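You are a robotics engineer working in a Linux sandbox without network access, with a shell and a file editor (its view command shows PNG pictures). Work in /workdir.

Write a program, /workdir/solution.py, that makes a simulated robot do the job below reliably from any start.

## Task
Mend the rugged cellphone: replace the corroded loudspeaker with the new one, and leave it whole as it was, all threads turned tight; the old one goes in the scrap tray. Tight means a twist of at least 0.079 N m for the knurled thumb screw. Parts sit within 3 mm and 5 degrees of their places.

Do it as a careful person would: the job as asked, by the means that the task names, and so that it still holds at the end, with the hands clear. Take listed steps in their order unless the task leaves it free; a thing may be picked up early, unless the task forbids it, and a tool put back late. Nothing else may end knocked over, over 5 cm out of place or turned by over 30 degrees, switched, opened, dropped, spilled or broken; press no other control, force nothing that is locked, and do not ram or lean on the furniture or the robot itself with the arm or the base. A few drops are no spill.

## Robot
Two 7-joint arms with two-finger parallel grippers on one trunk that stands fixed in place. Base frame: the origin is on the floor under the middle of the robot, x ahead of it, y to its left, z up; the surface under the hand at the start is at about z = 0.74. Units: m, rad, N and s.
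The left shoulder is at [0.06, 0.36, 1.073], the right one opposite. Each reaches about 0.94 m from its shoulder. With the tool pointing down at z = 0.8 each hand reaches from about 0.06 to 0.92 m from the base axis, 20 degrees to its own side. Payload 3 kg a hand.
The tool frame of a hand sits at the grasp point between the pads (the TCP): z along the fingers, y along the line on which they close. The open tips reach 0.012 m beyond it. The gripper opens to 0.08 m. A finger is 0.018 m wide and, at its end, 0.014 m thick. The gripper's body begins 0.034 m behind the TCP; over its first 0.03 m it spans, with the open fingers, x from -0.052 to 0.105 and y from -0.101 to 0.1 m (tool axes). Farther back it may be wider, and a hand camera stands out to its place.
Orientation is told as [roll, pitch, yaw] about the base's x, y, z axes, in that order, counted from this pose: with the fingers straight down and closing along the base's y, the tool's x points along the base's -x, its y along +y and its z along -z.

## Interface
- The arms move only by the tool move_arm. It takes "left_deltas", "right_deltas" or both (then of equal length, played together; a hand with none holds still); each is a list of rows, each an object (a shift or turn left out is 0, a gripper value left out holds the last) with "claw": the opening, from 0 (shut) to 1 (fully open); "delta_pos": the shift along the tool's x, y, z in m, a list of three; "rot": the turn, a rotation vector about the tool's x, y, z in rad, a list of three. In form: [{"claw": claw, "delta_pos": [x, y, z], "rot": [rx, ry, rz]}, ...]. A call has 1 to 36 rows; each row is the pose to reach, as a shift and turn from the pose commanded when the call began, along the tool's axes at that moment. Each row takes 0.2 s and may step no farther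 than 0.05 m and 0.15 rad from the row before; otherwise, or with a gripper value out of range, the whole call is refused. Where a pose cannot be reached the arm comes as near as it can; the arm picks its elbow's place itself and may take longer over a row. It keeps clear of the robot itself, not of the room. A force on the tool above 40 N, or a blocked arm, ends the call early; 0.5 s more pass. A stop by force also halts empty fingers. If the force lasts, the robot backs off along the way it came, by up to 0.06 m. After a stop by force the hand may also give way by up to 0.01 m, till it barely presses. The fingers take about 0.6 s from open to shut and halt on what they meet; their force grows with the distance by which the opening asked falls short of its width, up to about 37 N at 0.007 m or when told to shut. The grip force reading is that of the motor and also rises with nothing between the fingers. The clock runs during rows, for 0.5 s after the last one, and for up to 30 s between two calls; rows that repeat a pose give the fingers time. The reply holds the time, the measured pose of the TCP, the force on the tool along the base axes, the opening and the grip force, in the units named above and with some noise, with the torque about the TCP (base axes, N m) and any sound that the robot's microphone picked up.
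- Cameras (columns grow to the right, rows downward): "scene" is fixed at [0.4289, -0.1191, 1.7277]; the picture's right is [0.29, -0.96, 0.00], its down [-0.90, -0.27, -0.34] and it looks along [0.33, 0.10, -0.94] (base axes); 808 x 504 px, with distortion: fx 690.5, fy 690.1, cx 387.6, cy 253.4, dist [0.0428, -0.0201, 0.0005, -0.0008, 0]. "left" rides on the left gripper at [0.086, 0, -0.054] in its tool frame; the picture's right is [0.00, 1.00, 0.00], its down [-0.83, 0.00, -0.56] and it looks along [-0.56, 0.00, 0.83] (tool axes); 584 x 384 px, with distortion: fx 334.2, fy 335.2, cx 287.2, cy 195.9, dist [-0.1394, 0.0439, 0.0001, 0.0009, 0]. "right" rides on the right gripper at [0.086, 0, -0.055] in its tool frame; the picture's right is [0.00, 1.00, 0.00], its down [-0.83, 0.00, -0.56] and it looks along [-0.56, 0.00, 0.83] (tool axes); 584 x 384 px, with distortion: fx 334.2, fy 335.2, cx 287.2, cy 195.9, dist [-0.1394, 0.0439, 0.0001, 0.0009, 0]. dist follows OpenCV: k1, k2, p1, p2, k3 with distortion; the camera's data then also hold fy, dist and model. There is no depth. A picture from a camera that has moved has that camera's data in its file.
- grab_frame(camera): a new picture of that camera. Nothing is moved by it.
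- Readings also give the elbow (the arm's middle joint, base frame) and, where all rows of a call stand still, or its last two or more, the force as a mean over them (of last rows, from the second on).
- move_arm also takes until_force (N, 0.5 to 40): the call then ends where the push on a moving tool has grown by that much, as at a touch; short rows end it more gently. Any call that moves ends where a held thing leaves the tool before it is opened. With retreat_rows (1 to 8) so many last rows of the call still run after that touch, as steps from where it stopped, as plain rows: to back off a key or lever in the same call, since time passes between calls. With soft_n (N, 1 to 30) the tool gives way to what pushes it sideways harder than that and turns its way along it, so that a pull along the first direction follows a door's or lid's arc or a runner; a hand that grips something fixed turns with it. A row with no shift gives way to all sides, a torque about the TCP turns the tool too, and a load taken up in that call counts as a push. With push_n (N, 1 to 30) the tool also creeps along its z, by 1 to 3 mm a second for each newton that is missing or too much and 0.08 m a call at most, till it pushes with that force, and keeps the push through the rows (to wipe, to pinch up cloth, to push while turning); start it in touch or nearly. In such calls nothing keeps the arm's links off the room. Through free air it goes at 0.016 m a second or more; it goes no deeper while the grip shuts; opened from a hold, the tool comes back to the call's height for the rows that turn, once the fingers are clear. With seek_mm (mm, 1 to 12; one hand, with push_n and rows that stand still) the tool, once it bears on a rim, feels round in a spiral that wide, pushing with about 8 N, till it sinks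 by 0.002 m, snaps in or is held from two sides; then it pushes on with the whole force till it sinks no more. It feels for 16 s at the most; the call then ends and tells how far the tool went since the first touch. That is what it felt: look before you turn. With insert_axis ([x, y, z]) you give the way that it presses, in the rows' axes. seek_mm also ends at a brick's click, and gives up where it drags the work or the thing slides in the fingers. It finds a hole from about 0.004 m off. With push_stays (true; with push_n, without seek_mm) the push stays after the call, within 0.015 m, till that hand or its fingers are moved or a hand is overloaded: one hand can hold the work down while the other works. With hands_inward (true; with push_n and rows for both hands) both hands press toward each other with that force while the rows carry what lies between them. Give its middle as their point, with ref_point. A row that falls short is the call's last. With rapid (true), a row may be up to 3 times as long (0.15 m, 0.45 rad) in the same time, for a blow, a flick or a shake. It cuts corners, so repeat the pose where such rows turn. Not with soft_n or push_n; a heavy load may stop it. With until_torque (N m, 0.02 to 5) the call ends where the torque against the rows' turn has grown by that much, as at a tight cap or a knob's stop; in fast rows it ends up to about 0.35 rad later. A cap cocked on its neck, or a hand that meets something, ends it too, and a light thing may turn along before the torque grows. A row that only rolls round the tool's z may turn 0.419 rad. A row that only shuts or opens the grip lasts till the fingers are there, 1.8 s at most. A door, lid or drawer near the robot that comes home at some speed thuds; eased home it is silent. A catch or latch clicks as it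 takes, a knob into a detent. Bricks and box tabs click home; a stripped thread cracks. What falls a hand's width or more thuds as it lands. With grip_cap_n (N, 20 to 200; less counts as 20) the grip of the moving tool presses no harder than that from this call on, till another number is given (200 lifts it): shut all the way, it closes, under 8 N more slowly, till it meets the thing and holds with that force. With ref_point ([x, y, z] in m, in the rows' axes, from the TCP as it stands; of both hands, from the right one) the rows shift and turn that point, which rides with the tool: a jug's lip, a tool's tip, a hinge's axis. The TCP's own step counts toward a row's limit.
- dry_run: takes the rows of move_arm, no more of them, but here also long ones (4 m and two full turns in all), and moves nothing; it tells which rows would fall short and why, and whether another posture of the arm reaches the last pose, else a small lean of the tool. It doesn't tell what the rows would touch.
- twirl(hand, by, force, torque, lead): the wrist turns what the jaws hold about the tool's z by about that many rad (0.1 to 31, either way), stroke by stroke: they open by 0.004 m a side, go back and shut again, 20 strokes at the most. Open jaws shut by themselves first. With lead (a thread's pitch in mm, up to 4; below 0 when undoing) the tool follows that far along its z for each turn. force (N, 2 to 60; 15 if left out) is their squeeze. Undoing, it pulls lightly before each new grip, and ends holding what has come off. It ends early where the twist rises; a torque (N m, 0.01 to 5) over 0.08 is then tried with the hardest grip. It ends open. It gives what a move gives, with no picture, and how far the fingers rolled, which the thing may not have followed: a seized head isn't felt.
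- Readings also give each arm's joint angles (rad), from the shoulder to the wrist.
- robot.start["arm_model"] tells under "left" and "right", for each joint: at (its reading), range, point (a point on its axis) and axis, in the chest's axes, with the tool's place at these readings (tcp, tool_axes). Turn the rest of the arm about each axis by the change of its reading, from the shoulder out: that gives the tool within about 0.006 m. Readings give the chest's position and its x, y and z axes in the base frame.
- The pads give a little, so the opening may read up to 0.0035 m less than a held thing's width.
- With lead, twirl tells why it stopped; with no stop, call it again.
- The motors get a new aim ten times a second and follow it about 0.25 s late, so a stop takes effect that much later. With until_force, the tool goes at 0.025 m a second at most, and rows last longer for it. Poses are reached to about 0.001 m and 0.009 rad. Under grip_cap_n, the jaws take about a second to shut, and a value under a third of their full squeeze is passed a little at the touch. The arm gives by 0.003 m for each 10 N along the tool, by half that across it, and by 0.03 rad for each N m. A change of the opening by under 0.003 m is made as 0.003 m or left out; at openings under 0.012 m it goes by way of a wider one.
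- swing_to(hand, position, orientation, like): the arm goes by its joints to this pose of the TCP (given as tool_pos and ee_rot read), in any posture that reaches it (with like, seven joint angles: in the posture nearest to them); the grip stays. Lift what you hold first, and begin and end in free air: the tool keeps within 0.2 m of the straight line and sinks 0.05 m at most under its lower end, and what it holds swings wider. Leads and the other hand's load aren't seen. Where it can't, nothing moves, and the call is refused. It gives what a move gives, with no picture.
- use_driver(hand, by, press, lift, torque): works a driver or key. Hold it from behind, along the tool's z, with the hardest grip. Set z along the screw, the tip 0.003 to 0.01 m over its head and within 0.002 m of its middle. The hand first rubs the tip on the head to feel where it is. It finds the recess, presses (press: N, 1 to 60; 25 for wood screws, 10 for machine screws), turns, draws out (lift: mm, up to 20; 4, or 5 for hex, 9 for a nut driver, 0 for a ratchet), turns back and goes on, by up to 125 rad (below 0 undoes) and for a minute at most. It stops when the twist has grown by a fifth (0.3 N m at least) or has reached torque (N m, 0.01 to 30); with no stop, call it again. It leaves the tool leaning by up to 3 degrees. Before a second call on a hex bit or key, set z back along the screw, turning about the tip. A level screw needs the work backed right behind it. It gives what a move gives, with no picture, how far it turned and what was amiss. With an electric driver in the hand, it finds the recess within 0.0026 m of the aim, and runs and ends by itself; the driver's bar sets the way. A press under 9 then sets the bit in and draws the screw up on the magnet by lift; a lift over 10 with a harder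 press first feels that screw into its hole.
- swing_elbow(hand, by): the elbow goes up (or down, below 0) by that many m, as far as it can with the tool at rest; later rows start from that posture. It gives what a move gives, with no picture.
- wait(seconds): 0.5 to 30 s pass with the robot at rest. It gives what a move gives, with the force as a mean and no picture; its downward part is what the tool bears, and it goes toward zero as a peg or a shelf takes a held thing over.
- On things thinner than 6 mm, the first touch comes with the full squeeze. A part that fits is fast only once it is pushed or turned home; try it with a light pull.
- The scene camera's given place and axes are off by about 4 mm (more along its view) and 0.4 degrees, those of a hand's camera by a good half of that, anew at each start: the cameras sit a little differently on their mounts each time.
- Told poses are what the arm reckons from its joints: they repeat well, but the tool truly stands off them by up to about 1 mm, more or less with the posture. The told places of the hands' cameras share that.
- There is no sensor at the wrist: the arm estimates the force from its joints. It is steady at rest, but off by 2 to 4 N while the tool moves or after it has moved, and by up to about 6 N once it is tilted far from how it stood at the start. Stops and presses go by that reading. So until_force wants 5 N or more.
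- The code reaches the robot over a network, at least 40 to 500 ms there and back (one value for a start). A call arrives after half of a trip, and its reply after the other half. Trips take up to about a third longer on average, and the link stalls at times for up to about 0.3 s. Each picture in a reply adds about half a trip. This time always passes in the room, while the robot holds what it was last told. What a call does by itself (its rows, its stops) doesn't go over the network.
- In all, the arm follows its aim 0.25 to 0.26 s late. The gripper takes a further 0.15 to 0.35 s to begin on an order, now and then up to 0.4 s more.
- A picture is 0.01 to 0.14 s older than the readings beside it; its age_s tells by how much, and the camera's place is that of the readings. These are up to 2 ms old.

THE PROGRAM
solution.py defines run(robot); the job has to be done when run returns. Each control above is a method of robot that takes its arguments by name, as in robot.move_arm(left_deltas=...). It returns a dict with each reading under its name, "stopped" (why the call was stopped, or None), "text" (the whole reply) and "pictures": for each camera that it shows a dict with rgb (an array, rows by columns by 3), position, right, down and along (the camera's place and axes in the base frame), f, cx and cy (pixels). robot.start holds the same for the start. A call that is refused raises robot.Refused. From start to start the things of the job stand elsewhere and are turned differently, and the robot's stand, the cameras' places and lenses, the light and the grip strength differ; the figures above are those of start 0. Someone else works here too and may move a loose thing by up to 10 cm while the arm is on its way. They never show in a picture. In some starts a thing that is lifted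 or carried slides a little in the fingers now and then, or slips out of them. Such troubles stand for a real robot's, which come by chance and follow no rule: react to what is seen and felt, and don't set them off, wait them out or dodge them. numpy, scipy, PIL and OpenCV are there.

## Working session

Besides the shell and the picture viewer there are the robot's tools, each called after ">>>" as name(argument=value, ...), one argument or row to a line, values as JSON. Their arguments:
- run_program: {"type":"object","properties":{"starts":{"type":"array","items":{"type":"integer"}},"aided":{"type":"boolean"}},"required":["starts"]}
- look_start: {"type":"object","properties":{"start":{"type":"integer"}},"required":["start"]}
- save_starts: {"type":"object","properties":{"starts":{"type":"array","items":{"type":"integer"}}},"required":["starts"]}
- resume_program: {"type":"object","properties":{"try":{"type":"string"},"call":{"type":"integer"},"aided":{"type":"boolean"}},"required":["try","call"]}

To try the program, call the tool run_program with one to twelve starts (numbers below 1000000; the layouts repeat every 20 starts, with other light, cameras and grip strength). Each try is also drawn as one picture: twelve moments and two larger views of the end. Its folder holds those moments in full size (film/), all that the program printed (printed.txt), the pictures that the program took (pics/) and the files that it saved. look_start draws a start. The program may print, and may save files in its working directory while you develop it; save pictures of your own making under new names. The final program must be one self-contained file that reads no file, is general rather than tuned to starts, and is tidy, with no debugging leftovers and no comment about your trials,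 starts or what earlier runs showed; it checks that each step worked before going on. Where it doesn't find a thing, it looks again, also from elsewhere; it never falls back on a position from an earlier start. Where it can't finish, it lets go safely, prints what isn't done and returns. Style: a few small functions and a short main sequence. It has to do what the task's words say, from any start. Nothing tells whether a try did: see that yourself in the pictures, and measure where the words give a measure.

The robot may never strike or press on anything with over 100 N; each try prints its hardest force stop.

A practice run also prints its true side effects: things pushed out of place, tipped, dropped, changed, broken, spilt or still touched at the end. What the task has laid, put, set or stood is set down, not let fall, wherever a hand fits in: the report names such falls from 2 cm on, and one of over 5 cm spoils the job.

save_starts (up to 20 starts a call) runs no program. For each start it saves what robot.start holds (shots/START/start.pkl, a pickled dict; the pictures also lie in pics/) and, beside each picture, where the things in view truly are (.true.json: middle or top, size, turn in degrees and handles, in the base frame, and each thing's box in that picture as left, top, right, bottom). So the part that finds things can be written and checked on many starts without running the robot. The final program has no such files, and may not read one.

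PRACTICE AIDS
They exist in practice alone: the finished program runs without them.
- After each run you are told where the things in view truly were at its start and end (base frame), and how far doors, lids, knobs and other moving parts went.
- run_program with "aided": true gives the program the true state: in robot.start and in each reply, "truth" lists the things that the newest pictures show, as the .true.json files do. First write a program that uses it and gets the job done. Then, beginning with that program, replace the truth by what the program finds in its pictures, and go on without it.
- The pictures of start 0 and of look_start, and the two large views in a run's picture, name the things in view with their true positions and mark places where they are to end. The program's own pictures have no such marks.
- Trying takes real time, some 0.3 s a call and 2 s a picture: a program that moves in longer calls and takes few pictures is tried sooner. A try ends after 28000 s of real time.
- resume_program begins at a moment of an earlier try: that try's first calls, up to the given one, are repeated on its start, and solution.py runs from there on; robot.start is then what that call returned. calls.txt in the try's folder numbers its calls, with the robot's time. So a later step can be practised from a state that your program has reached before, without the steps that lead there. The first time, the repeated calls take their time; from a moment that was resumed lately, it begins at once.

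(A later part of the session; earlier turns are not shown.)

```bash
cd /workdir; cut -c1-260 runs/011_start4/log.txt | head -120
```

```text
go t 1.9 p [0.6081, 0.11, 0.881] rot [0.002, 0.0, 0.004] F [-0.1, 0.8, 0.6] T [-0.05, -0.06, -0.03] w 0.08 g 0.1 stop 
go t 3.3 p [0.6279, 0.1092, 0.819] rot [0.0, 0.0, -0.005] F [-0.7, -1.0, -1.1] T [0.23, -0.12, -0.01] w 0.08 g 0.1 stop 
go t 6.8 p [0.6083, 0.1106, 0.8299] rot [0.002, 0.0, -1.573] F [1.7, -0.8, 0.7] T [0.24, 0.11, -0.12] w 0.08 g 0.0 stop 
go t 10.2 p [0.6073, 0.1104, 0.8306] rot [0.002, -0.004, 3.138] F [0.1, -1.3, -0.5] T [0.21, 0.14, -0.11] w 0.08 g 0.0 stop 
go t 13.9 p [0.6385, 0.0794, 0.8298] rot [0.005, -0.002, -1.562] F [1.9, -0.5, 0.0] T [0.06, 0.13, -0.05] w 0.08 g 0.0 stop 
go t 17.4 p [0.608, 0.1103, 0.8398] rot [0.004, 0.402, -0.002] F [1.0, -1.3, 0.4] T [0.3, 0.08, 0.05] w 0.08 g 0.1 stop 
go t 20.9 p [0.608, 0.1093, 0.8304] rot [-0.003, 0.0, 1.576] F [2.4, -0.8, -0.3] T [0.14, 0.17, 0.05] w 0.08 g 0.1 stop 
go t 24.4 p [0.5488, 0.31, 0.8004] rot [-0.003, 0.007, -0.009] F [1.4, -0.8, -1.3] T [0.17, 0.13, -0.06] w 0.08 g 0.0 stop 
grip t 25.3 p [0.5489, 0.3103, 0.8003] rot [-0.002, 0.007, -0.003] F [1.5, -0.2, -1.5] T [0.07, 0.13, -0.08] w 0.08 g 0.1 stop 
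grip t 26.9 p [0.5489, 0.3103, 0.8002] rot [-0.002, 0.007, -0.003] F [1.5, -0.2, -1.5] T [0.07, 0.14, -0.08] w 0.05 g 0.1 stop 
grip t 28.6 p [0.5489, 0.3103, 0.8002] rot [-0.002, 0.007, -0.003] F [1.4, -0.3, -1.5] T [0.07, 0.13, -0.08] w 0.0199 g 0.0 stop 
go t 30.1 p [0.5483, 0.3099, 0.7575] rot [-0.003, -0.002, -0.003] F [0.5, -1.3, 0.9] T [0.07, 0.32, -0.07] w 0.0199 g 0.0 stop 
table t 31.7 p [0.5479, 0.3105, 0.7526] rot [-0.002, -0.002, -0.003] F [1.5, -0.1, 1.1] T [0.01, 0.24, 0.05] w 0.0199 g 0.1 stop stopped in row 5 (le
       ['stopped in row 5 (left hand): the force on the tool changed by as much as was asked; the commanded pose now li']
go t 32.9 p [0.5484, 0.3106, 0.8323] rot [-0.003, -0.002, -0.003] F [0.8, 0.5, -0.5] T [0.13, 0.02, 0.01] w 0.0199 g 0.1 stop 
go t 34.4 p [0.6086, 0.1651, 0.8191] rot [0.009, 0.003, 0.003] F [-0.5, -0.2, -0.5] T [-0.09, -0.02, 0.16] w 0.03 g 0.1 stop 
go t 35.4 p [0.6076, 0.1648, 0.7949] rot [-0.004, -0.007, 0.003] F [-0.8, -0.9, -1.1] T [0.14, -0.1, 0.16] w 0.03 g 0.1 stop 
fix t 36.4 p [0.6077, 0.1648, 0.795] rot [-0.002, 0.002, -0.005] F [-0.2, -2.0, -0.6] T [0.26, -0.04, 0.13] w 0.03 g 0.1 stop 
fix t 37.3 p [0.6086, 0.1649, 0.7941] rot [-0.004, 0.002, 0.004] F [-2.0, -1.0, 1.0] T [0.15, -0.06, 0.17] w 0.03 g 0.0 stop 
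fix t 38.2 p [0.6076, 0.1646, 0.7943] rot [0.005, 0.0, 0.004] F [0.0, -0.3, 0.0] T [0.13, 0.07, 0.13] w 0.03 g 0.2 stop 
twirl t 103.9 p [0.6078, 0.1649, 0.7961] rot [0.005, 0.002, 2.105] F [0.2, 0.1, 1.4] T [0.03, 0.0, 0.04] w 0.025 g 0.1 stop 
       ['fingers rolled: -14.661', 'strokes: 6']
twirl t 178.3 p [0.6073, 0.1659, 0.7975] rot [-0.004, 0.01, 1.942] F [1.1, -1.0, -0.4] T [0.19, 0.14, 0.18] w 0.025 g 0.1 stop 
       ['fingers rolled: -15.533', 'strokes: 6']
twirl t 222.1 p [0.6077, 0.1653, 0.8025] rot [0.005, 0.012, 1.949] F [0.4, -0.9, -0.2] T [0.04, 0.04, 0.02] w 0.0149 g 17.5 stop it has come off its 
       ['fingers rolled: -9.425', 'strokes: 4', 'stopped: it has come off its thread and is still held']
      truth knurled thumb screw [0.608, 0.165, 0.792] 17.0 1 [0.783, 0.801]
      truth knurled thumb screw [0.608, 0.055, 0.782] -90.0 0 [0.773, 0.791]
go t 223.3 p [0.6077, 0.1654, 0.8024] rot [0.005, 0.012, 1.949] F [0.5, -0.9, -0.3] T [0.04, 0.05, 0.03] w 0.0147 g 37.5 stop 
fix t 224.3 p [0.6087, 0.1654, 0.8023] rot [0.005, 0.012, 1.949] F [-0.2, -0.6, 0.9] T [0.07, -0.03, 0.0] w 0.0147 g 36.7 stop 
fix t 225.2 p [0.6077, 0.1644, 0.8033] rot [0.005, 0.012, 1.949] F [0.8, -0.7, -0.6] T [0.12, 0.07, 0.02] w 0.0147 g 36.8 stop 
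fix t 226.1 p [0.6078, 0.1652, 0.8021] rot [0.005, 0.012, 1.949] F [0.3, -0.4, 0.0] T [0.01, 0.09, 0.06] w 0.0147 g 36.7 stop 
go t 227.8 p [0.6078, 0.1649, 0.7972] rot [0.003, 0.012, 1.949] F [0.4, 0.0, -0.3] T [0.02, 0.07, 0.08] w 0.0147 g 36.7 stop stopped in row 5 (le
       ['stopped in row 5 (left hand): the force on the tool changed by as much as was asked; the commanded pose now li']
      truth knurled thumb screw [0.608, 0.165, 0.787] 17.0 0 [0.778, 0.796]
      truth knurled thumb screw [0.608, 0.055, 0.782] -90.0 0 [0.773, 0.791]
grip t 229.2 p [0.6078, 0.1649, 0.7972] rot [0.003, 0.012, 1.949] F [0.2, 0.1, -0.2] T [0.0, 0.09, 0.09] w 0.0296 g 0.1 stop 
      truth knurled thumb screw [0.608, 0.165, 0.787] 17.0 0 [0.778, 0.796]
      truth knurled thumb screw [0.608, 0.055, 0.782] -90.0 0 [0.773, 0.791]
go t 230.1 p [0.608, 0.1659, 0.8275] rot [0.004, 0.014, 1.95] F [0.7, -0.9, -2.0] T [0.19, 0.16, 0.05] w 0.0296 g 0.0 stop 
go t 233.7 p [0.6083, 0.0542, 0.8196] rot [0.003, 0.0, -0.004] F [0.6, -0.2, -0.4] T [-0.05, 0.1, -0.01] w 0.0296 g 0.0 stop 
go t 234.6 p [0.6076, 0.0544, 0.7945] rot [0.001, 0.0, 0.0] F [0.4, 0.1, -0.6] T [0.04, 0.21, 0.2] w 0.0296 g 0.1 stop 
fix t 235.5 p [0.6081, 0.0556, 0.7943] rot [-0.005, 0.002, 0.0] F [-0.2, -0.7, -1.2] T [0.04, 0.06, 0.18] w 0.0296 g 0.0 stop 
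fix t 236.4 p [0.6084, 0.0556, 0.7946] rot [0.003, 0.0, 0.0] F [0.6, -1.2, -1.1] T [0.13, 0.08, 0.2] w 0.0296 g 0.1 stop 
fix t 237.4 p [0.6074, 0.054, 0.7944] rot [0.003, 0.0, 0.0] F [0.8, 0.7, -1.1] T [-0.1, 0.19, 0.22] w 0.0296 g 0.0 stop 
twirl t 301.5 p [0.6076, 0.0556, 0.7956] rot [0.003, 0.002, 1.757] F [0.4, -0.2, -0.9] T [0.06, 0.17, 0.2] w 0.025 g 0.1 stop 
       ['fingers rolled: -14.312', 'strokes: 6']
twirl t 376.5 p [0.6076, 0.0548, 0.7979] rot [-0.002, 0.004, 1.768] F [1.8, -0.2, 0.7] T [0.04, 0.31, 0.04] w 0.025 g 0.1 stop 
       ['fingers rolled: -15.708', 'strokes: 6']
twirl t 421.1 p [0.6073, 0.0553, 0.8034] rot [-0.004, -0.002, 1.772] F [1.4, -0.5, -0.5] T [0.03, 0.34, 0.12] w 0.0149 g 17.6 stop it has come off its 
       ['fingers rolled: -9.425', 'strokes: 4', 'stopped: it has come off its thread and is still held']
      truth knurled thumb screw [0.608, 0.165, 0.787] 17.0 0 [0.777, 0.796]
      truth knurled thumb screw [0.607, 0.055, 0.793] 8.0 0 [0.784, 0.802]
go t 422.3 p [0.6083, 0.0553, 0.8032] rot [-0.004, -0.002, 1.772] F [0.5, 0.4, -0.1] T [-0.08, 0.26, 0.09] w 0.0147 g 37.0 stop 
fix t 423.3 p [0.6081, 0.0541, 0.8046] rot [-0.004, -0.002, 1.772] F [1.4, 1.4, -0.4] T [-0.17, 0.33, 0.05] w 0.0147 g 36.8 stop 
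fix t 424.2 p [0.6082, 0.0553, 0.8029] rot [-0.004, -0.002, 1.772] F [1.7, 0.8, -0.1] T [-0.08, 0.32, 0.13] w 0.0147 g 36.9 stop 
fix t 425.1 p [0.6082, 0.0553, 0.8029] rot [-0.004, -0.002, 1.772] F [1.7, 0.8, 0.0] T [-0.08, 0.32, 0.13] w 0.0147 g 37.3 stop 
go t 426.9 p [0.6073, 0.0554, 0.7976] rot [-0.002, -0.002, 1.772] F [0.6, 0.8, 0.8] T [-0.02, 0.21, 0.11] w 0.0147 g 36.9 stop stopped in row 5 (le
       ['stopped in row 5 (left hand): the force on the tool changed by as much as was asked; the commanded pose now li']
      truth knurled thumb screw [0.608, 0.165, 0.787] 17.0 0 [0.778, 0.796]
      truth knurled thumb screw [0.608, 0.055, 0.787] 7.0 0 [0.778, 0.796]
grip t 428.2 p [0.6073, 0.0554, 0.7976] rot [-0.002, -0.002, 1.772] F [0.4, 0.8, 0.6] T [-0.04, 0.18, 0.11] w 0.0296 g 0.1 stop 
      truth knurled thumb screw [0.608, 0.165, 0.787] 17.0 0 [0.778, 0.796]
      truth knurled thumb screw [0.608, 0.055, 0.787] 7.0 0 [0.778, 0.796]
go t 429.3 p [0.6074, 0.055, 0.8278] rot [-0.004, -0.002, 1.772] F [0.1, 0.2, -0.7] T [-0.04, 0.22, 0.09] w 0.0296 g 0.1 stop 
go t 431.9 p [0.6073, 0.0653, 0.8275] rot [-0.007, 0.0, 2.295] F [0.0, 0.6, -0.3] T [0.03, -0.02, 0.1] w 0.08 g 0.1 stop 
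       ['left hand out of reach, approached as far as the arm can: row 5 (row 5: joint 7 at its end (1 is at the should']
      truth knurled thumb screw [0.608, 0.165, 0.787] 17.0 0 [0.778, 0.796]
      truth knurled thumb screw [0.608, 0.055, 0.787] 7.0 0 [0.778, 0.796]
go t 434.0 p [0.6073, 0.0642, 0.8283] rot [-0.007, 0.0, 2.295] F [1.0, 0.5, -0.1] T [0.0, 0.14, 0.03] w 0.08 g 0.2 stop 
       ['left hand out of reach, approached as far as the arm can: row 1 (row 1: joint 7 at its end (1 is at the should']
fix t 434.9 p [0.6073, 0.0643, 0.8282] rot [-0.007, 0.0, 2.295] F [1.0, 0.5, -0.1] T [-0.01, 0.13, 0.01] w 0.08 g 0.1 stop 
       ['left hand out of reach, approached as far as the arm can: row 1 (row 1: joint 7 at its end (1 is at the should']
fix t 435.8 p [0.6073, 0.0643, 0.8282] rot [-0.007, 0.0, 2.295] F [1.0, 0.5, -0.1] T [0.0, 0.14, 0.02] w 0.08 g 0.0 stop 
       ['left hand out of reach, approached as far as the arm can: row 1 (row 1: joint 7 at its end (1 is at the should']
fix t 436.8 p [0.6073, 0.0643, 0.8282] rot [-0.007, 0.0, 2.295] F [1.0, 0.4, -0.1] T [0.01, 0.13, 0.03] w 0.08 g 0.1 stop 
       ['left hand out of reach, approached as far as the arm can: row 1 (row 1: joint 7 at its end (1 is at the should']
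grip t 438.3 p [0.6073, 0.0643, 0.8282] rot [-0.007, 0.0, 2.295] F [0.9, 0.4, -0.1] T [0.0, 0.14, 0.03] w 0.0 g 28.7 stop 
liftshell t 441.6 p [0.6075, 0.0646, 0.8521] rot [-0.007, 0.0, 2.295] F [1.5, 0.5, -0.8] T [0.0, 0.18, -0.14] w 0.0 g 29.0 stop 
      truth yellow rear shell [0.608, 0.11, 0.771] -90.0 0 [0.761, 0.781]
      truth knurled thumb screw [0.608, 0.165, 0.787] 17.0 0 [0.778, 0.796]
      truth knurled thumb screw [0.608, 0.055, 0.787] 7.0 0 [0.778, 0.796]
      truth rugged cellphone [0.608, 0.11, 0.766] -90.0 0 [0.752, 0.779]
go t 442.9 p [0.6076, 0.0645, 0.8522] rot [-0.007, 0.0, 2.295] F [1.7, 0.3, -0.7] T [0.04, 0.2, -0.15] w 0.0 g 28.5 stop 
       ['left hand out of reach, approached as far as the arm can: row 1 (row 1: joint 7 at its end (1 is at the should']
      truth yellow rear shell [0.608, 0.11, 0.771] -90.0 0 [0.761, 0.781]
      truth knurled thumb screw [0.608, 0.165, 0.787] 17.0 0 [0.778, 0.796]
      truth knurled thumb screw [0.608, 0.055, 0.787] 7.0 0 [0.778, 0.796]
go t 443.8 p [0.6076, 0.0645, 0.8522] rot [-0.007, 0.0, 2.295] F [1.6, 0.2, -0.6] T [0.04, 0.2, -0.14] w 0.0 g 28.4 stop 
       ['left hand out of reach, approached as far as the arm can: row 1 (row 1: joint 7 at its end (1 is at the should']
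```

```bash
cd /workdir; cut -c1-230 runs/011_start14/log.txt | sed -n 10,130p | grep -v '^fix'; grep -h '^table' runs/011_start*/log.txt | cut -c1-120
```

```text
grip t 25.2 p [0.5472, 0.2604, 0.8001] rot [-0.001, -0.004, -0.002] F [-0.5, 0.0, 0.6] T [0.11, -0.09, -0.05] w 0.0499 g 0.0 stop 
grip t 26.7 p [0.5472, 0.2604, 0.8001] rot [-0.001, -0.004, -0.002] F [-0.4, 0.1, 0.4] T [0.12, -0.08, -0.06] w 0.02 g 0.1 stop 
go t 28.0 p [0.5479, 0.2602, 0.7579] rot [0.002, 0.003, -0.002] F [-0.8, 1.1, 0.4] T [-0.11, -0.22, -0.01] w 0.02 g 0.0 stop 
table t 29.8 p [0.5482, 0.2603, 0.7523] rot [0.0, 0.002, -0.004] F [-0.4, 0.5, 1.7] T [-0.11, -0.15, 0.02] w 0.02 g 0.1 stop stopped in row 6 (le
       ['stopped in row 6 (left hand): the force on the tool changed by as much as was asked; the commanded pose now li']
go t 30.9 p [0.5474, 0.2598, 0.8323] rot [0.0, 0.0, 0.005] F [-0.3, 0.0, 0.0] T [-0.09, 0.08, 0.05] w 0.02 g 0.0 stop 
go t 32.3 p [0.6084, 0.1144, 0.8199] rot [0.003, 0.0, 0.0] F [-1.3, 0.3, -0.2] T [-0.04, -0.18, 0.02] w 0.0299 g 0.0 stop 
go t 33.1 p [0.608, 0.1149, 0.7944] rot [-0.002, -0.002, 0.0] F [-0.7, -0.6, 0.0] T [0.2, -0.08, 0.07] w 0.0299 g 0.0 stop 
twirl t 97.0 p [0.608, 0.1149, 0.7966] rot [0.0, 0.01, 1.934] F [0.1, 0.6, -0.2] T [0.08, -0.08, -0.03] w 0.0249 g 0.1 stop 
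       ['fingers rolled: -14.486', 'strokes: 6']
twirl t 169.5 p [0.6076, 0.1155, 0.7989] rot [-0.008, 0.016, 1.947] F [-1.0, 0.2, 1.1] T [0.14, -0.05, -0.08] w 0.0252 g 0.1 stop 
       ['fingers rolled: -15.708', 'strokes: 6']
twirl t 212.9 p [0.6074, 0.116, 0.8056] rot [-0.009, 0.023, 1.955] F [-1.4, 0.0, -1.6] T [0.06, -0.17, 0.09] w 0.0151 g 18.9 stop it has come off its 
       ['fingers rolled: -9.425', 'strokes: 4', 'stopped: it has come off its thread and is still held']
      truth knurled thumb screw [0.608, 0.116, 0.792] 12.0 2 [0.783, 0.801]
      truth knurled thumb screw [0.608, 0.005, 0.782] -90.0 0 [0.773, 0.791]
go t 214.0 p [0.6079, 0.1145, 0.8058] rot [-0.009, 0.023, 1.955] F [-1.6, -0.3, -0.4] T [0.08, -0.26, -0.01] w 0.0151 g 18.7 stop 
go t 217.8 p [0.6078, 0.1148, 0.8041] rot [-0.009, 0.021, 1.955] F [-1.3, 1.0, 0.8] T [0.02, -0.31, 0.02] w 0.0151 g 18.5 stop stopped in row 3 (le
       ['stopped in row 3 (left hand): the force on the tool changed by as much as was asked; the commanded pose now li']
      truth knurled thumb screw [0.608, 0.114, 0.79] 12.0 2 [0.781, 0.8]
      truth knurled thumb screw [0.608, 0.005, 0.782] -90.0 0 [0.773, 0.791]
grip t 219.0 p [0.6078, 0.1148, 0.8041] rot [-0.009, 0.021, 1.955] F [-1.3, 0.9, 0.6] T [0.01, -0.31, 0.03] w 0.0302 g 0.1 stop 
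      truth knurled thumb screw [0.603, 0.168, 0.746] 26.0 57 [0.732, 0.76]
      truth knurled thumb screw [0.608, 0.005, 0.782] -90.0 0 [0.773, 0.791]
go t 219.9 p [0.6086, 0.1152, 0.8333] rot [-0.011, 0.023, 1.955] F [-0.9, -0.1, 0.3] T [-0.05, 0.06, 0.0] w 0.0302 g 0.0 stop 
go t 223.3 p [0.6078, 0.0048, 0.8213] rot [-0.002, 0.0, -0.003] F [-1.0, 2.1, -0.4] T [-0.28, -0.04, 0.03] w 0.0302 g 0.1 stop 
go t 224.2 p [0.6075, 0.0045, 0.7947] rot [-0.002, 0.0, 0.0] F [-1.5, 0.7, 1.4] T [0.04, -0.17, 0.05] w 0.0302 g 0.2 stop 
twirl t 289.9 p [0.6083, 0.0051, 0.7977] rot [0.007, -0.004, 0.52] F [-1.4, 0.4, 2.1] T [-0.1, -0.07, -0.16] w 0.0249 g 0.1 stop 
       ['fingers rolled: -13.09', 'strokes: 5']
twirl t 354.7 p [0.6081, 0.0054, 0.799] rot [0.016, 0.005, 1.229] F [-1.0, 0.4, 0.0] T [0.01, -0.13, -0.03] w 0.0249 g 0.0 stop 
       ['fingers rolled: -13.265', 'strokes: 5']
twirl t 413.8 p [0.6081, 0.0053, 0.8061] rot [0.007, 0.009, 1.242] F [-0.1, 0.4, -0.7] T [-0.1, -0.09, -0.13] w 0.0151 g 19.1 stop it has come off its 
       ['fingers rolled: -12.566', 'strokes: 5', 'stopped: it has come off its thread and is still held']
      truth knurled thumb screw [0.603, 0.168, 0.746] 26.0 57 [0.732, 0.76]
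      truth knurled thumb screw [0.608, 0.006, 0.792] -27.0 1 [0.783, 0.801]
go t 414.8 p [0.6081, 0.0053, 0.806] rot [0.007, 0.009, 1.242] F [-0.1, 0.2, -0.6] T [-0.06, -0.08, -0.12] w 0.0151 g 18.9 stop 
go t 419.3 p [0.6084, 0.0048, 0.8003] rot [0.005, 0.009, 1.243] F [-0.5, 1.0, 1.7] T [-0.16, -0.12, -0.04] w 0.0151 g 19.0 stop stopped in row 6 (le
       ['stopped in row 6 (left hand): the force on the tool changed by as much as was asked; the commanded pose now li']
      truth knurled thumb screw [0.603, 0.168, 0.746] 26.0 57 [0.732, 0.76]
      truth knurled thumb screw [0.608, 0.005, 0.787] -28.0 0 [0.778, 0.796]
grip t 420.5 p [0.6084, 0.0048, 0.8003] rot [0.005, 0.009, 1.243] F [-0.8, 1.0, 1.8] T [-0.15, -0.08, -0.04] w 0.0302 g 0.1 stop 
      truth knurled thumb screw [0.603, 0.168, 0.746] 26.0 57 [0.732, 0.76]
      truth knurled thumb screw [0.608, 0.005, 0.787] -27.0 0 [0.778, 0.796]
go t 421.4 p [0.609, 0.0052, 0.8297] rot [0.007, 0.009, 1.245] F [-0.8, -0.3, -0.5] T [-0.09, -0.11, -0.2] w 0.0302 g 0.1 stop 
go t 426.2 p [0.6076, 0.0601, 0.8307] rot [0.0, 0.002, -1.574] F [-1.0, -0.9, 0.8] T [-0.01, -0.04, 0.24] w 0.08 g 0.0 stop 
      truth knurled thumb screw [0.603, 0.168, 0.746] 26.0 57 [0.732, 0.76]
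      truth knurled thumb screw [0.608, 0.005, 0.787] -27.0 0 [0.778, 0.796]
go t 427.6 p [0.608, 0.0599, 0.7785] rot [-0.002, 0.002, -1.573] F [0.6, 0.7, 1.2] T [0.03, -0.05, 0.05] w 0.08 g 0.0 stop 
grip t 432.1 p [0.6087, 0.0597, 0.7786] rot [-0.002, 0.002, -1.574] F [-0.2, -0.7, 1.1] T [0.07, -0.08, 0.0] w 0.0574 g 29.9 stop 
liftshell t 435.5 p [0.6083, 0.0596, 0.8028] rot [-0.002, 0.001, -1.572] F [0.0, 1.2, -0.7] T [-0.19, -0.25, -0.01] w 0.0574 g 30.1 stop 
      truth yellow rear shell [0.608, 0.06, 0.795] -90.0 0 [0.785, 0.805]
      truth knurled thumb screw [0.603, 0.168, 0.746] 26.0 57 [0.732, 0.76]
      truth knurled thumb screw [0.608, 0.006, 0.806] -28.0 0 [0.797, 0.815]
      truth rugged cellphone [0.608, 0.057, 0.769] -90.0 3 [0.752, 0.786]
go t 437.1 p [0.5927, 0.102, 0.8226] rot [0.045, -0.043, -1.59] F [-0.2, -0.9, 0.7] T [0.21, -0.06, -0.07] w 0.0574 g 29.9 stop stopped in row 4 (le
       ['stops so far: 1, the hardest at 59 N', 'stopped in row 4 (left hand): the force on the tool passed its limit at 59 N (the readings are from after the ']
      truth yellow rear shell [0.593, 0.094, 0.819] -93.0 33 [0.774, 0.864]
      truth knurled thumb screw [0.603, 0.168, 0.746] 26.0 57 [0.732, 0.76]
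      truth knurled thumb screw [0.589, 0.056, 0.859] -16.0 61 [0.844, 0.873]
go t 438.8 p [0.5391, 0.2477, 0.7664] rot [0.002, 0.003, -1.571] F [1.4, -4.9, 7.8] T [0.36, -0.02, -0.04] w 0.0574 g 29.4 stop 
       ['stops so far: 1, the hardest at 59 N']
go t 440.9 p [0.5379, 0.25, 0.757] rot [0.004, 0.003, -1.569] F [0.0, 0.3, 0.9] T [-0.21, -0.03, -0.05] w 0.0574 g 30.4 stop stopped in row 8 (le
       ['stops so far: 1, the hardest at 59 N', 'stopped in row 8 (left hand): the force on the tool changed by as much as was asked; the commanded pose now li']
grip t 442.2 p [0.5381, 0.25, 0.757] rot [0.0, -0.005, -1.569] F [-0.2, 0.1, 0.4] T [-0.14, -0.06, -0.05] w 0.08 g 0.1 stop 
       ['stops so far: 1, the hardest at 59 N']
go t 443.4 p [0.5371, 0.2501, 0.8174] rot [0.0, -0.005, -1.569] F [0.0, -0.2, 0.5] T [0.06, -0.14, -0.12] w 0.08 g 0.0 stop 
       ['stops so far: 1, the hardest at 59 N']
      truth yellow rear shell [0.538, 0.242, 0.75] -90.0 0 [0.74, 0.76]
      truth knurled thumb screw [0.603, 0.168, 0.746] 26.0 57 [0.732, 0.76]
      truth knurled thumb screw [0.538, 0.187, 0.761] -34.0 0 [0.752, 0.77]
go t 445.4 p [0.609, 0.0602, 0.8194] rot [-0.003, -0.002, -1.567] F [-0.2, 1.2, -0.1] T [-0.13, -0.24, 0.01] w 0.08 g 0.1 stop 
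       ['stops so far: 1, the hardest at 59 N']
go t 447.6 p [0.5378, 0.2496, 0.8175] rot [0.004, 0.002, -1.571] F [0.5, -1.0, 0.9] T [0.15, -0.14, -0.04] w 0.08 g 0.1 stop 
       ['stops so far: 1, the hardest at 59 N']
go t 448.6 p [0.5382, 0.2496, 0.7571] rot [-0.002, 0.004, -1.578] F [-1.1, 0.6, 2.5] T [-0.05, -0.2, -0.07] w 0.08 g 0.0 stop 
       ['stops so far: 1, the hardest at 59 N']
       ['stops so far: 1, the hardest at 59 N']
       ['stops so far: 1, the hardest at 59 N']
       ['stops so far: 1, the hardest at 59 N']
grip t 453.1 p [0.5382, 0.2496, 0.7574] rot [-0.002, 0.004, -1.569] F [0.3, 0.6, 0.4] T [-0.22, 0.06, -0.13] w 0.0574 g 30.4 stop 
       ['stops so far: 1, the hardest at 59 N']
go t 454.2 p [0.5383, 0.2504, 0.8043] rot [-0.002, 0.004, -1.569] F [-1.0, 0.1, -0.9] T [-0.12, -0.08, 0.11] w 0.0574 g 29.5 stop 
       ['stops so far: 1, the hardest at 59 N']
go t 456.0 p [0.6074, 0.0593, 0.8056] rot [-0.002, -0.003, -1.574] F [-0.2, 0.5, -0.1] T [-0.08, 0.09, -0.03] w 0.0574 g 30.6 stop 
       ['stops so far: 1, the hardest at 59 N']
go t 456.8 p [0.6073, 0.0606, 0.8004] rot [0.0, -0.005, -1.576] F [-0.6, -0.8, 1.2] T [0.05, 0.05, 0.0] w 0.0574 g 29.3 stop 
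       ['stops so far: 1, the hardest at 59 N']
       ['stops so far: 1, the hardest at 59 N']
       ['stops so far: 1, the hardest at 59 N']
       ['stops so far: 1, the hardest at 59 N']
      truth yellow rear shell [0.608, 0.053, 0.793] -90.0 0 [0.783, 0.803]
      truth knurled thumb screw [0.603, 0.168, 0.746] 26.0 57 [0.732, 0.76]
      truth knurled thumb screw [0.608, -0.002, 0.804] -34.0 0 [0.795, 0.813]
seat t 461.4 p [0.6091, 0.0603, 0.7964] rot [0.002, 0.003, -1.573] F [-0.2, 0.5, 2.9] T [-0.04, -0.14, -0.01] w 0.0574 g 29.9 stop stopped in row 5 (le
       ['stops so far: 1, the hardest at 59 N', 'stopped in row 5 (left hand): the force on the tool changed by as much as was asked; the commanded pose now li']
grip t 462.6 p [0.6091, 0.0603, 0.7964] rot [0.0, 0.003, -1.573] F [-0.6, 0.3, 1.6] T [-0.09, -0.18, 0.0] w 0.08 g 0.0 stop 
       ['stops so far: 1, the hardest at 59 N']
      truth yellow rear shell [0.608, 0.053, 0.78] -91.0 9 [0.76, 0.8]
      truth knurled thumb screw [0.603, 0.168, 0.746] 26.0 57 [0.732, 0.76]
      truth knurled thumb screw [0.672, -0.133, 0.749] 20.0 180 [0.74, 0.758]
go t 463.6 p [0.6084, 0.0607, 0.846] rot [0.002, 0.003, -1.573] F [0.2, 0.1, 0.1] T [0.01, -0.22, 0.0] w 0.08 g 0.2 stop 
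       ['stops so far: 1, the hardest at 59 N']
go t 466.9 p [0.6082, 0.115, 0.8204] rot [-0.004, 0.0, 0.003] F [-0.3, -1.3, 0.1] T [0.18, -0.32, 0.08] w 0.0296 g 0.0 stop 
table t 29.8 p [0.5482, 0.2603, 0.7523] rot [0.0, 0.002, -0.004] F [-0.4, 0.5, 1.7] T [-0.11, -0.15, 0.02] w 0.02 g 0.1 
table t 34.1 p [0.4986, 0.2102, 0.7521] rot [0.003, -0.003, 0.005] F [-2.0, -1.3, 3.4] T [0.0, -0.01, -0.09] w 0.02 g 0.
table t 31.7 p [0.5479, 0.3105, 0.7526] rot [-0.002, -0.002, -0.003] F [1.5, -0.1, 1.1] T [0.01, 0.24, 0.05] w 0.0199 g 
table t 31.1 p [0.5477, 0.3101, 0.7529] rot [-0.001, 0.0, -0.002] F [-1.0, 0.1, 1.1] T [0.18, 0.12, -0.05] w 0.02 g 0.0 
```

```bash
cd /workdir; python3 - <<'E'
import json,glob,collections
S=collections.defaultdict(set)
for f in glob.glob('shots/*/pics/*.true.json'):
    d=json.load(open(f))
    T=d['things'] if isinstance(d,dict) else d
    for t in T:
        S[t['name']].add(str(t.get('size')))
for k,v in S.items(): print(k,list(v)[:6])
d=json.load(open(glob.glob('shots/4/pics/*scene*.true.json')[0]))
print(json.dumps(d)[:2500])
E
ls runs/010_start0 runs/011_start4 runs/005_start4 runs/006_start4 runs/004_start4 runs/003_start4 runs/007_start4| grep -v '^x_' | tr '\n' ' '
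```

```text
new loudspeaker ['[0.02, 0.028, 0.007]']
yellow rear shell ['[0.128, 0.058, 0.02]']
knurled thumb screw ['[0.016, 0.016, 0.018]']
scrap tray ['[0.1, 0.076]', '[0.11, 0.085, 0.022]']
rugged cellphone ['[0.128, 0.058, 0.027]']
spare part rest ['[0.07, 0.07, 0.012]']
screw stand ['[0.09, 0.036, 0.013]']
leaflet ['[0.42, 0.193, 0.265]']
black thumb nut ['[0.026, 0.026, 0.017]']
{"time_s": 0.0, "things": [{"name": "new loudspeaker", "centre": [0.694, -0.059, 0.755], "size": [0.02, 0.028, 0.007], "yaw": -105.0, "tilt": 0, "foot_top_z": [0.752, 0.759], "box": [409, 196, 424, 215]}, {"name": "yellow rear shell", "centre": [0.608, 0.11, 0.771], "size": [0.128, 0.058, 0.02], "yaw": -90.0, "tilt": 0, "foot_top_z": [0.761, 0.781], "box": [267, 237, 355, 283]}, {"name": "knurled thumb screw", "centre": [0.608, 0.165, 0.782], "size": [0.016, 0.016, 0.018], "yaw": -90.0, "tilt": 0, "foot_top_z": [0.773, 0.791], "box": [266, 253, 277, 265]}, {"name": "knurled thumb screw", "centre": [0.608, 0.055, 0.782], "size": [0.016, 0.016, 0.018], "yaw": -90.0, "tilt": 0, "foot_top_z": [0.773, 0.791], "box": [341, 247, 352, 258]}, {"name": "scrap tray", "top": [0.538, -0.13, 0.744], "size": [0.1, 0.076], "yaw": -90.0}, {"name": "rugged cellphone", "centre": [0.608, 0.11, 0.766], "size": [0.128, 0.058, 0.027], "yaw": -90.0, "tilt": 0, "foot_top_z": [0.752, 0.779], "box": [270, 251, 355, 284]}, {"name": "scrap tray", "centre": [0.538, -0.13, 0.751], "size": [0.11, 0.085, 0.022], "yaw": -90.0, "tilt": 0, "foot_top_z": [0.74, 0.762], "box": [436, 264, 516, 327]}, {"name": "screw stand", "centre": [0.688, 0.31, 0.746], "size": [0.09, 0.036, 0.013], "yaw": -90.0, "tilt": 0, "foot_top_z": [0.74, 0.753]}, {"name": "spare part rest", "centre": [0.694, -0.059, 0.746], "size": [0.07, 0.07, 0.012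], "yaw": -105.0, "tilt": 0, "foot_top_z": [0.74, 0.752], "box": [392, 186, 441, 231]}, {"name": "leaflet", "centre": [0.897, 0.101, 0.873], "size": [0.42, 0.193, 0.265], "yaw": -82.0, "tilt": 0, "foot_top_z": [0.74, 1.005], "box": [125, -11, 445, 172]}]}
runs/003_start4: a0.pkl a1.pkl b0.pkl b1.pkl c0.pkl c1.pkl calls.txt d0.pkl d1.pkl e0.pkl e1.pkl film film.png pics printed.txt solution.py  runs/004_start4: a0.pkl a1.pkl a2.pkl b0.pkl b1.pkl b2.pkl b3.pkl b4.pkl calls.txt film film.png pics printed.txt solution.py  runs/005_start4: a0.pkl a1.pkl a2.pkl a3.pkl b0.pkl b1.pkl b2.pkl b3.pkl b4.pkl b5.pkl c0.pkl c1.pkl c2.pkl c3.pkl calls.txt film film.png pics printed.txt solution.py  runs/006_start4: a0.pkl a1.pkl a2.pkl a3.pkl b0.pkl b1.pkl b2.pkl c0.pkl c1.pkl c2.pkl c3.pkl c4.pkl c5.pkl calls.txt d0.pkl d1.pkl d2.pkl d3.pkl d4.pkl e0.pkl e1.pkl e2.pkl e3.pkl f0.pkl f1.pkl f2.pkl film film.png pics printed.txt solution.py  runs/007_start4: a0.pkl a1.pkl b0.pkl b1.pkl c0.pkl c1.pkl calls.txt d0.pkl d1.pkl film film.png pics printed.txt solution.py  runs/010_start0: calls.txt film film.png h0.pkl h1.pkl h2.pkl n0.pkl n1.pkl n2.pkl p0.pkl p1.pkl pics printed.txt sl.pkl solution.py sr.pkl st.pkl tr.pkl z.pkl  runs/011_start4: cal0.pkl cal1.pkl cal2.pkl cal3.pkl cal4.pkl cal5.pkl cal6.pkl calls.txt film film.png fin20.pkl fin50.pkl fin80.pkl log.txt loose.pkl off0.pkl off1.pkl pics printed.txt sh0.pkl solution.py 
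```

```bash
cd /workdir; cat dev/mont.py; python3 dev/mont.py dev/a.png 3 1 runs/011_start4/x_cal{0,1,2,3,5}.png runs/011_start4/x_fin50.png
```

```text
import sys, cv2, numpy as np
out, cols, scale = sys.argv[1], int(sys.argv[2]), float(sys.argv[3])
ims = []
for f in sys.argv[4:]:
    rot = f.endswith('@'); f = f.rstrip('@')
    i = cv2.imread(f)
    if rot: i = i[::-1, ::-1].copy()
    i = cv2.resize(i, None, fx=scale, fy=scale, interpolation=cv2.INTER_CUBIC if scale > 1 else cv2.INTER_AREA)
    cv2.putText(i, f.split('/')[-1][:-4], (4, 14), cv2.FONT_HERSHEY_SIMPLEX, 0.5, (255, 0, 255), 1)
    ims.append(i)
h = max(i.shape[0] for i in ims); w = max(i.shape[1] for i in ims)
ims = [cv2.copyMakeBorder(i, 0, h - i.shape[0], 0, w - i.shape[1], 0) for i in ims]
while len(ims) % cols: ims.append(np.zeros_like(ims[0]))
cv2.imwrite(out, np.vstack([np.hstack(ims[i:i + cols]) for i in range(0, len(ims), cols)]))
```

View /workdir/dev/a.png

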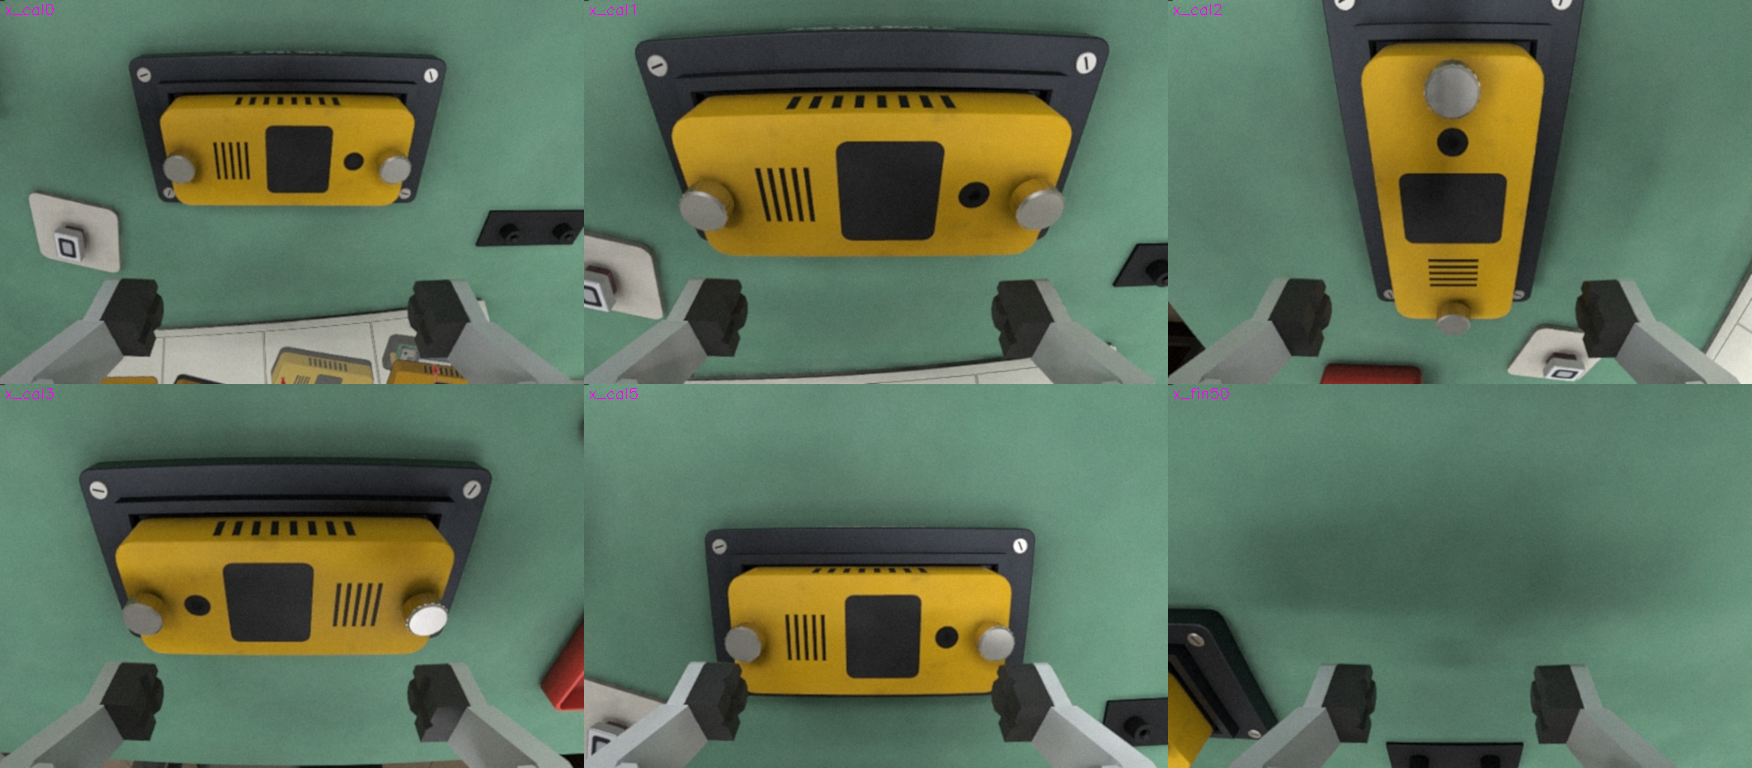

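```bash
cd /workdir; grep -l "thumb nut" shots/*/pics/*.true.json | head -20; python3 - <<'E'
import json,glob
for f in sorted(glob.glob('shots/*/pics/*.true.json')):
    d=json.load(open(f))
    for t in d['things']:
        if 'nut' in t['name']: print(f,t, [u['centre'] for u in d['things'] if 'cellphone' in u['name']])
E
python3 dev/mont.py dev/a.png 3 1 runs/004_start4/x_{a0,a1,a2,b0,b1,b2,b3,b4}.png runs/005_start4/x_a0.png;  python3 dev/mont.py dev/b.png 3 1 runs/005_start4/x_{a1,a2,a3,b0,b1,b2,b3,b4,b5,c0,c1,c2}.png
```

```text
shots/9/pics/000_left.true.json
shots/9/pics/000_right.true.json
shots/9/pics/000_scene.true.json
shots/9/pics/000_left.true.json {'name': 'black thumb nut', 'centre': [0.503, 0.636, 0.753], 'size': [0.026, 0.026, 0.017], 'yaw': -90.0, 'tilt': 0, 'foot_top_z': [0.745, 0.762]} [[0.608, 0.06, 0.766]]
shots/9/pics/000_right.true.json {'name': 'black thumb nut', 'centre': [0.503, 0.636, 0.753], 'size': [0.026, 0.026, 0.017], 'yaw': -90.0, 'tilt': 0, 'foot_top_z': [0.745, 0.762]} [[0.608, 0.06, 0.766]]
shots/9/pics/000_scene.true.json {'name': 'black thumb nut', 'centre': [0.503, 0.636, 0.753], 'size': [0.026, 0.026, 0.017], 'yaw': -90.0, 'tilt': 0, 'foot_top_z': [0.745, 0.762], 'box': [-36, 367, -26, 386]} [[0.608, 0.06, 0.766]]
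```

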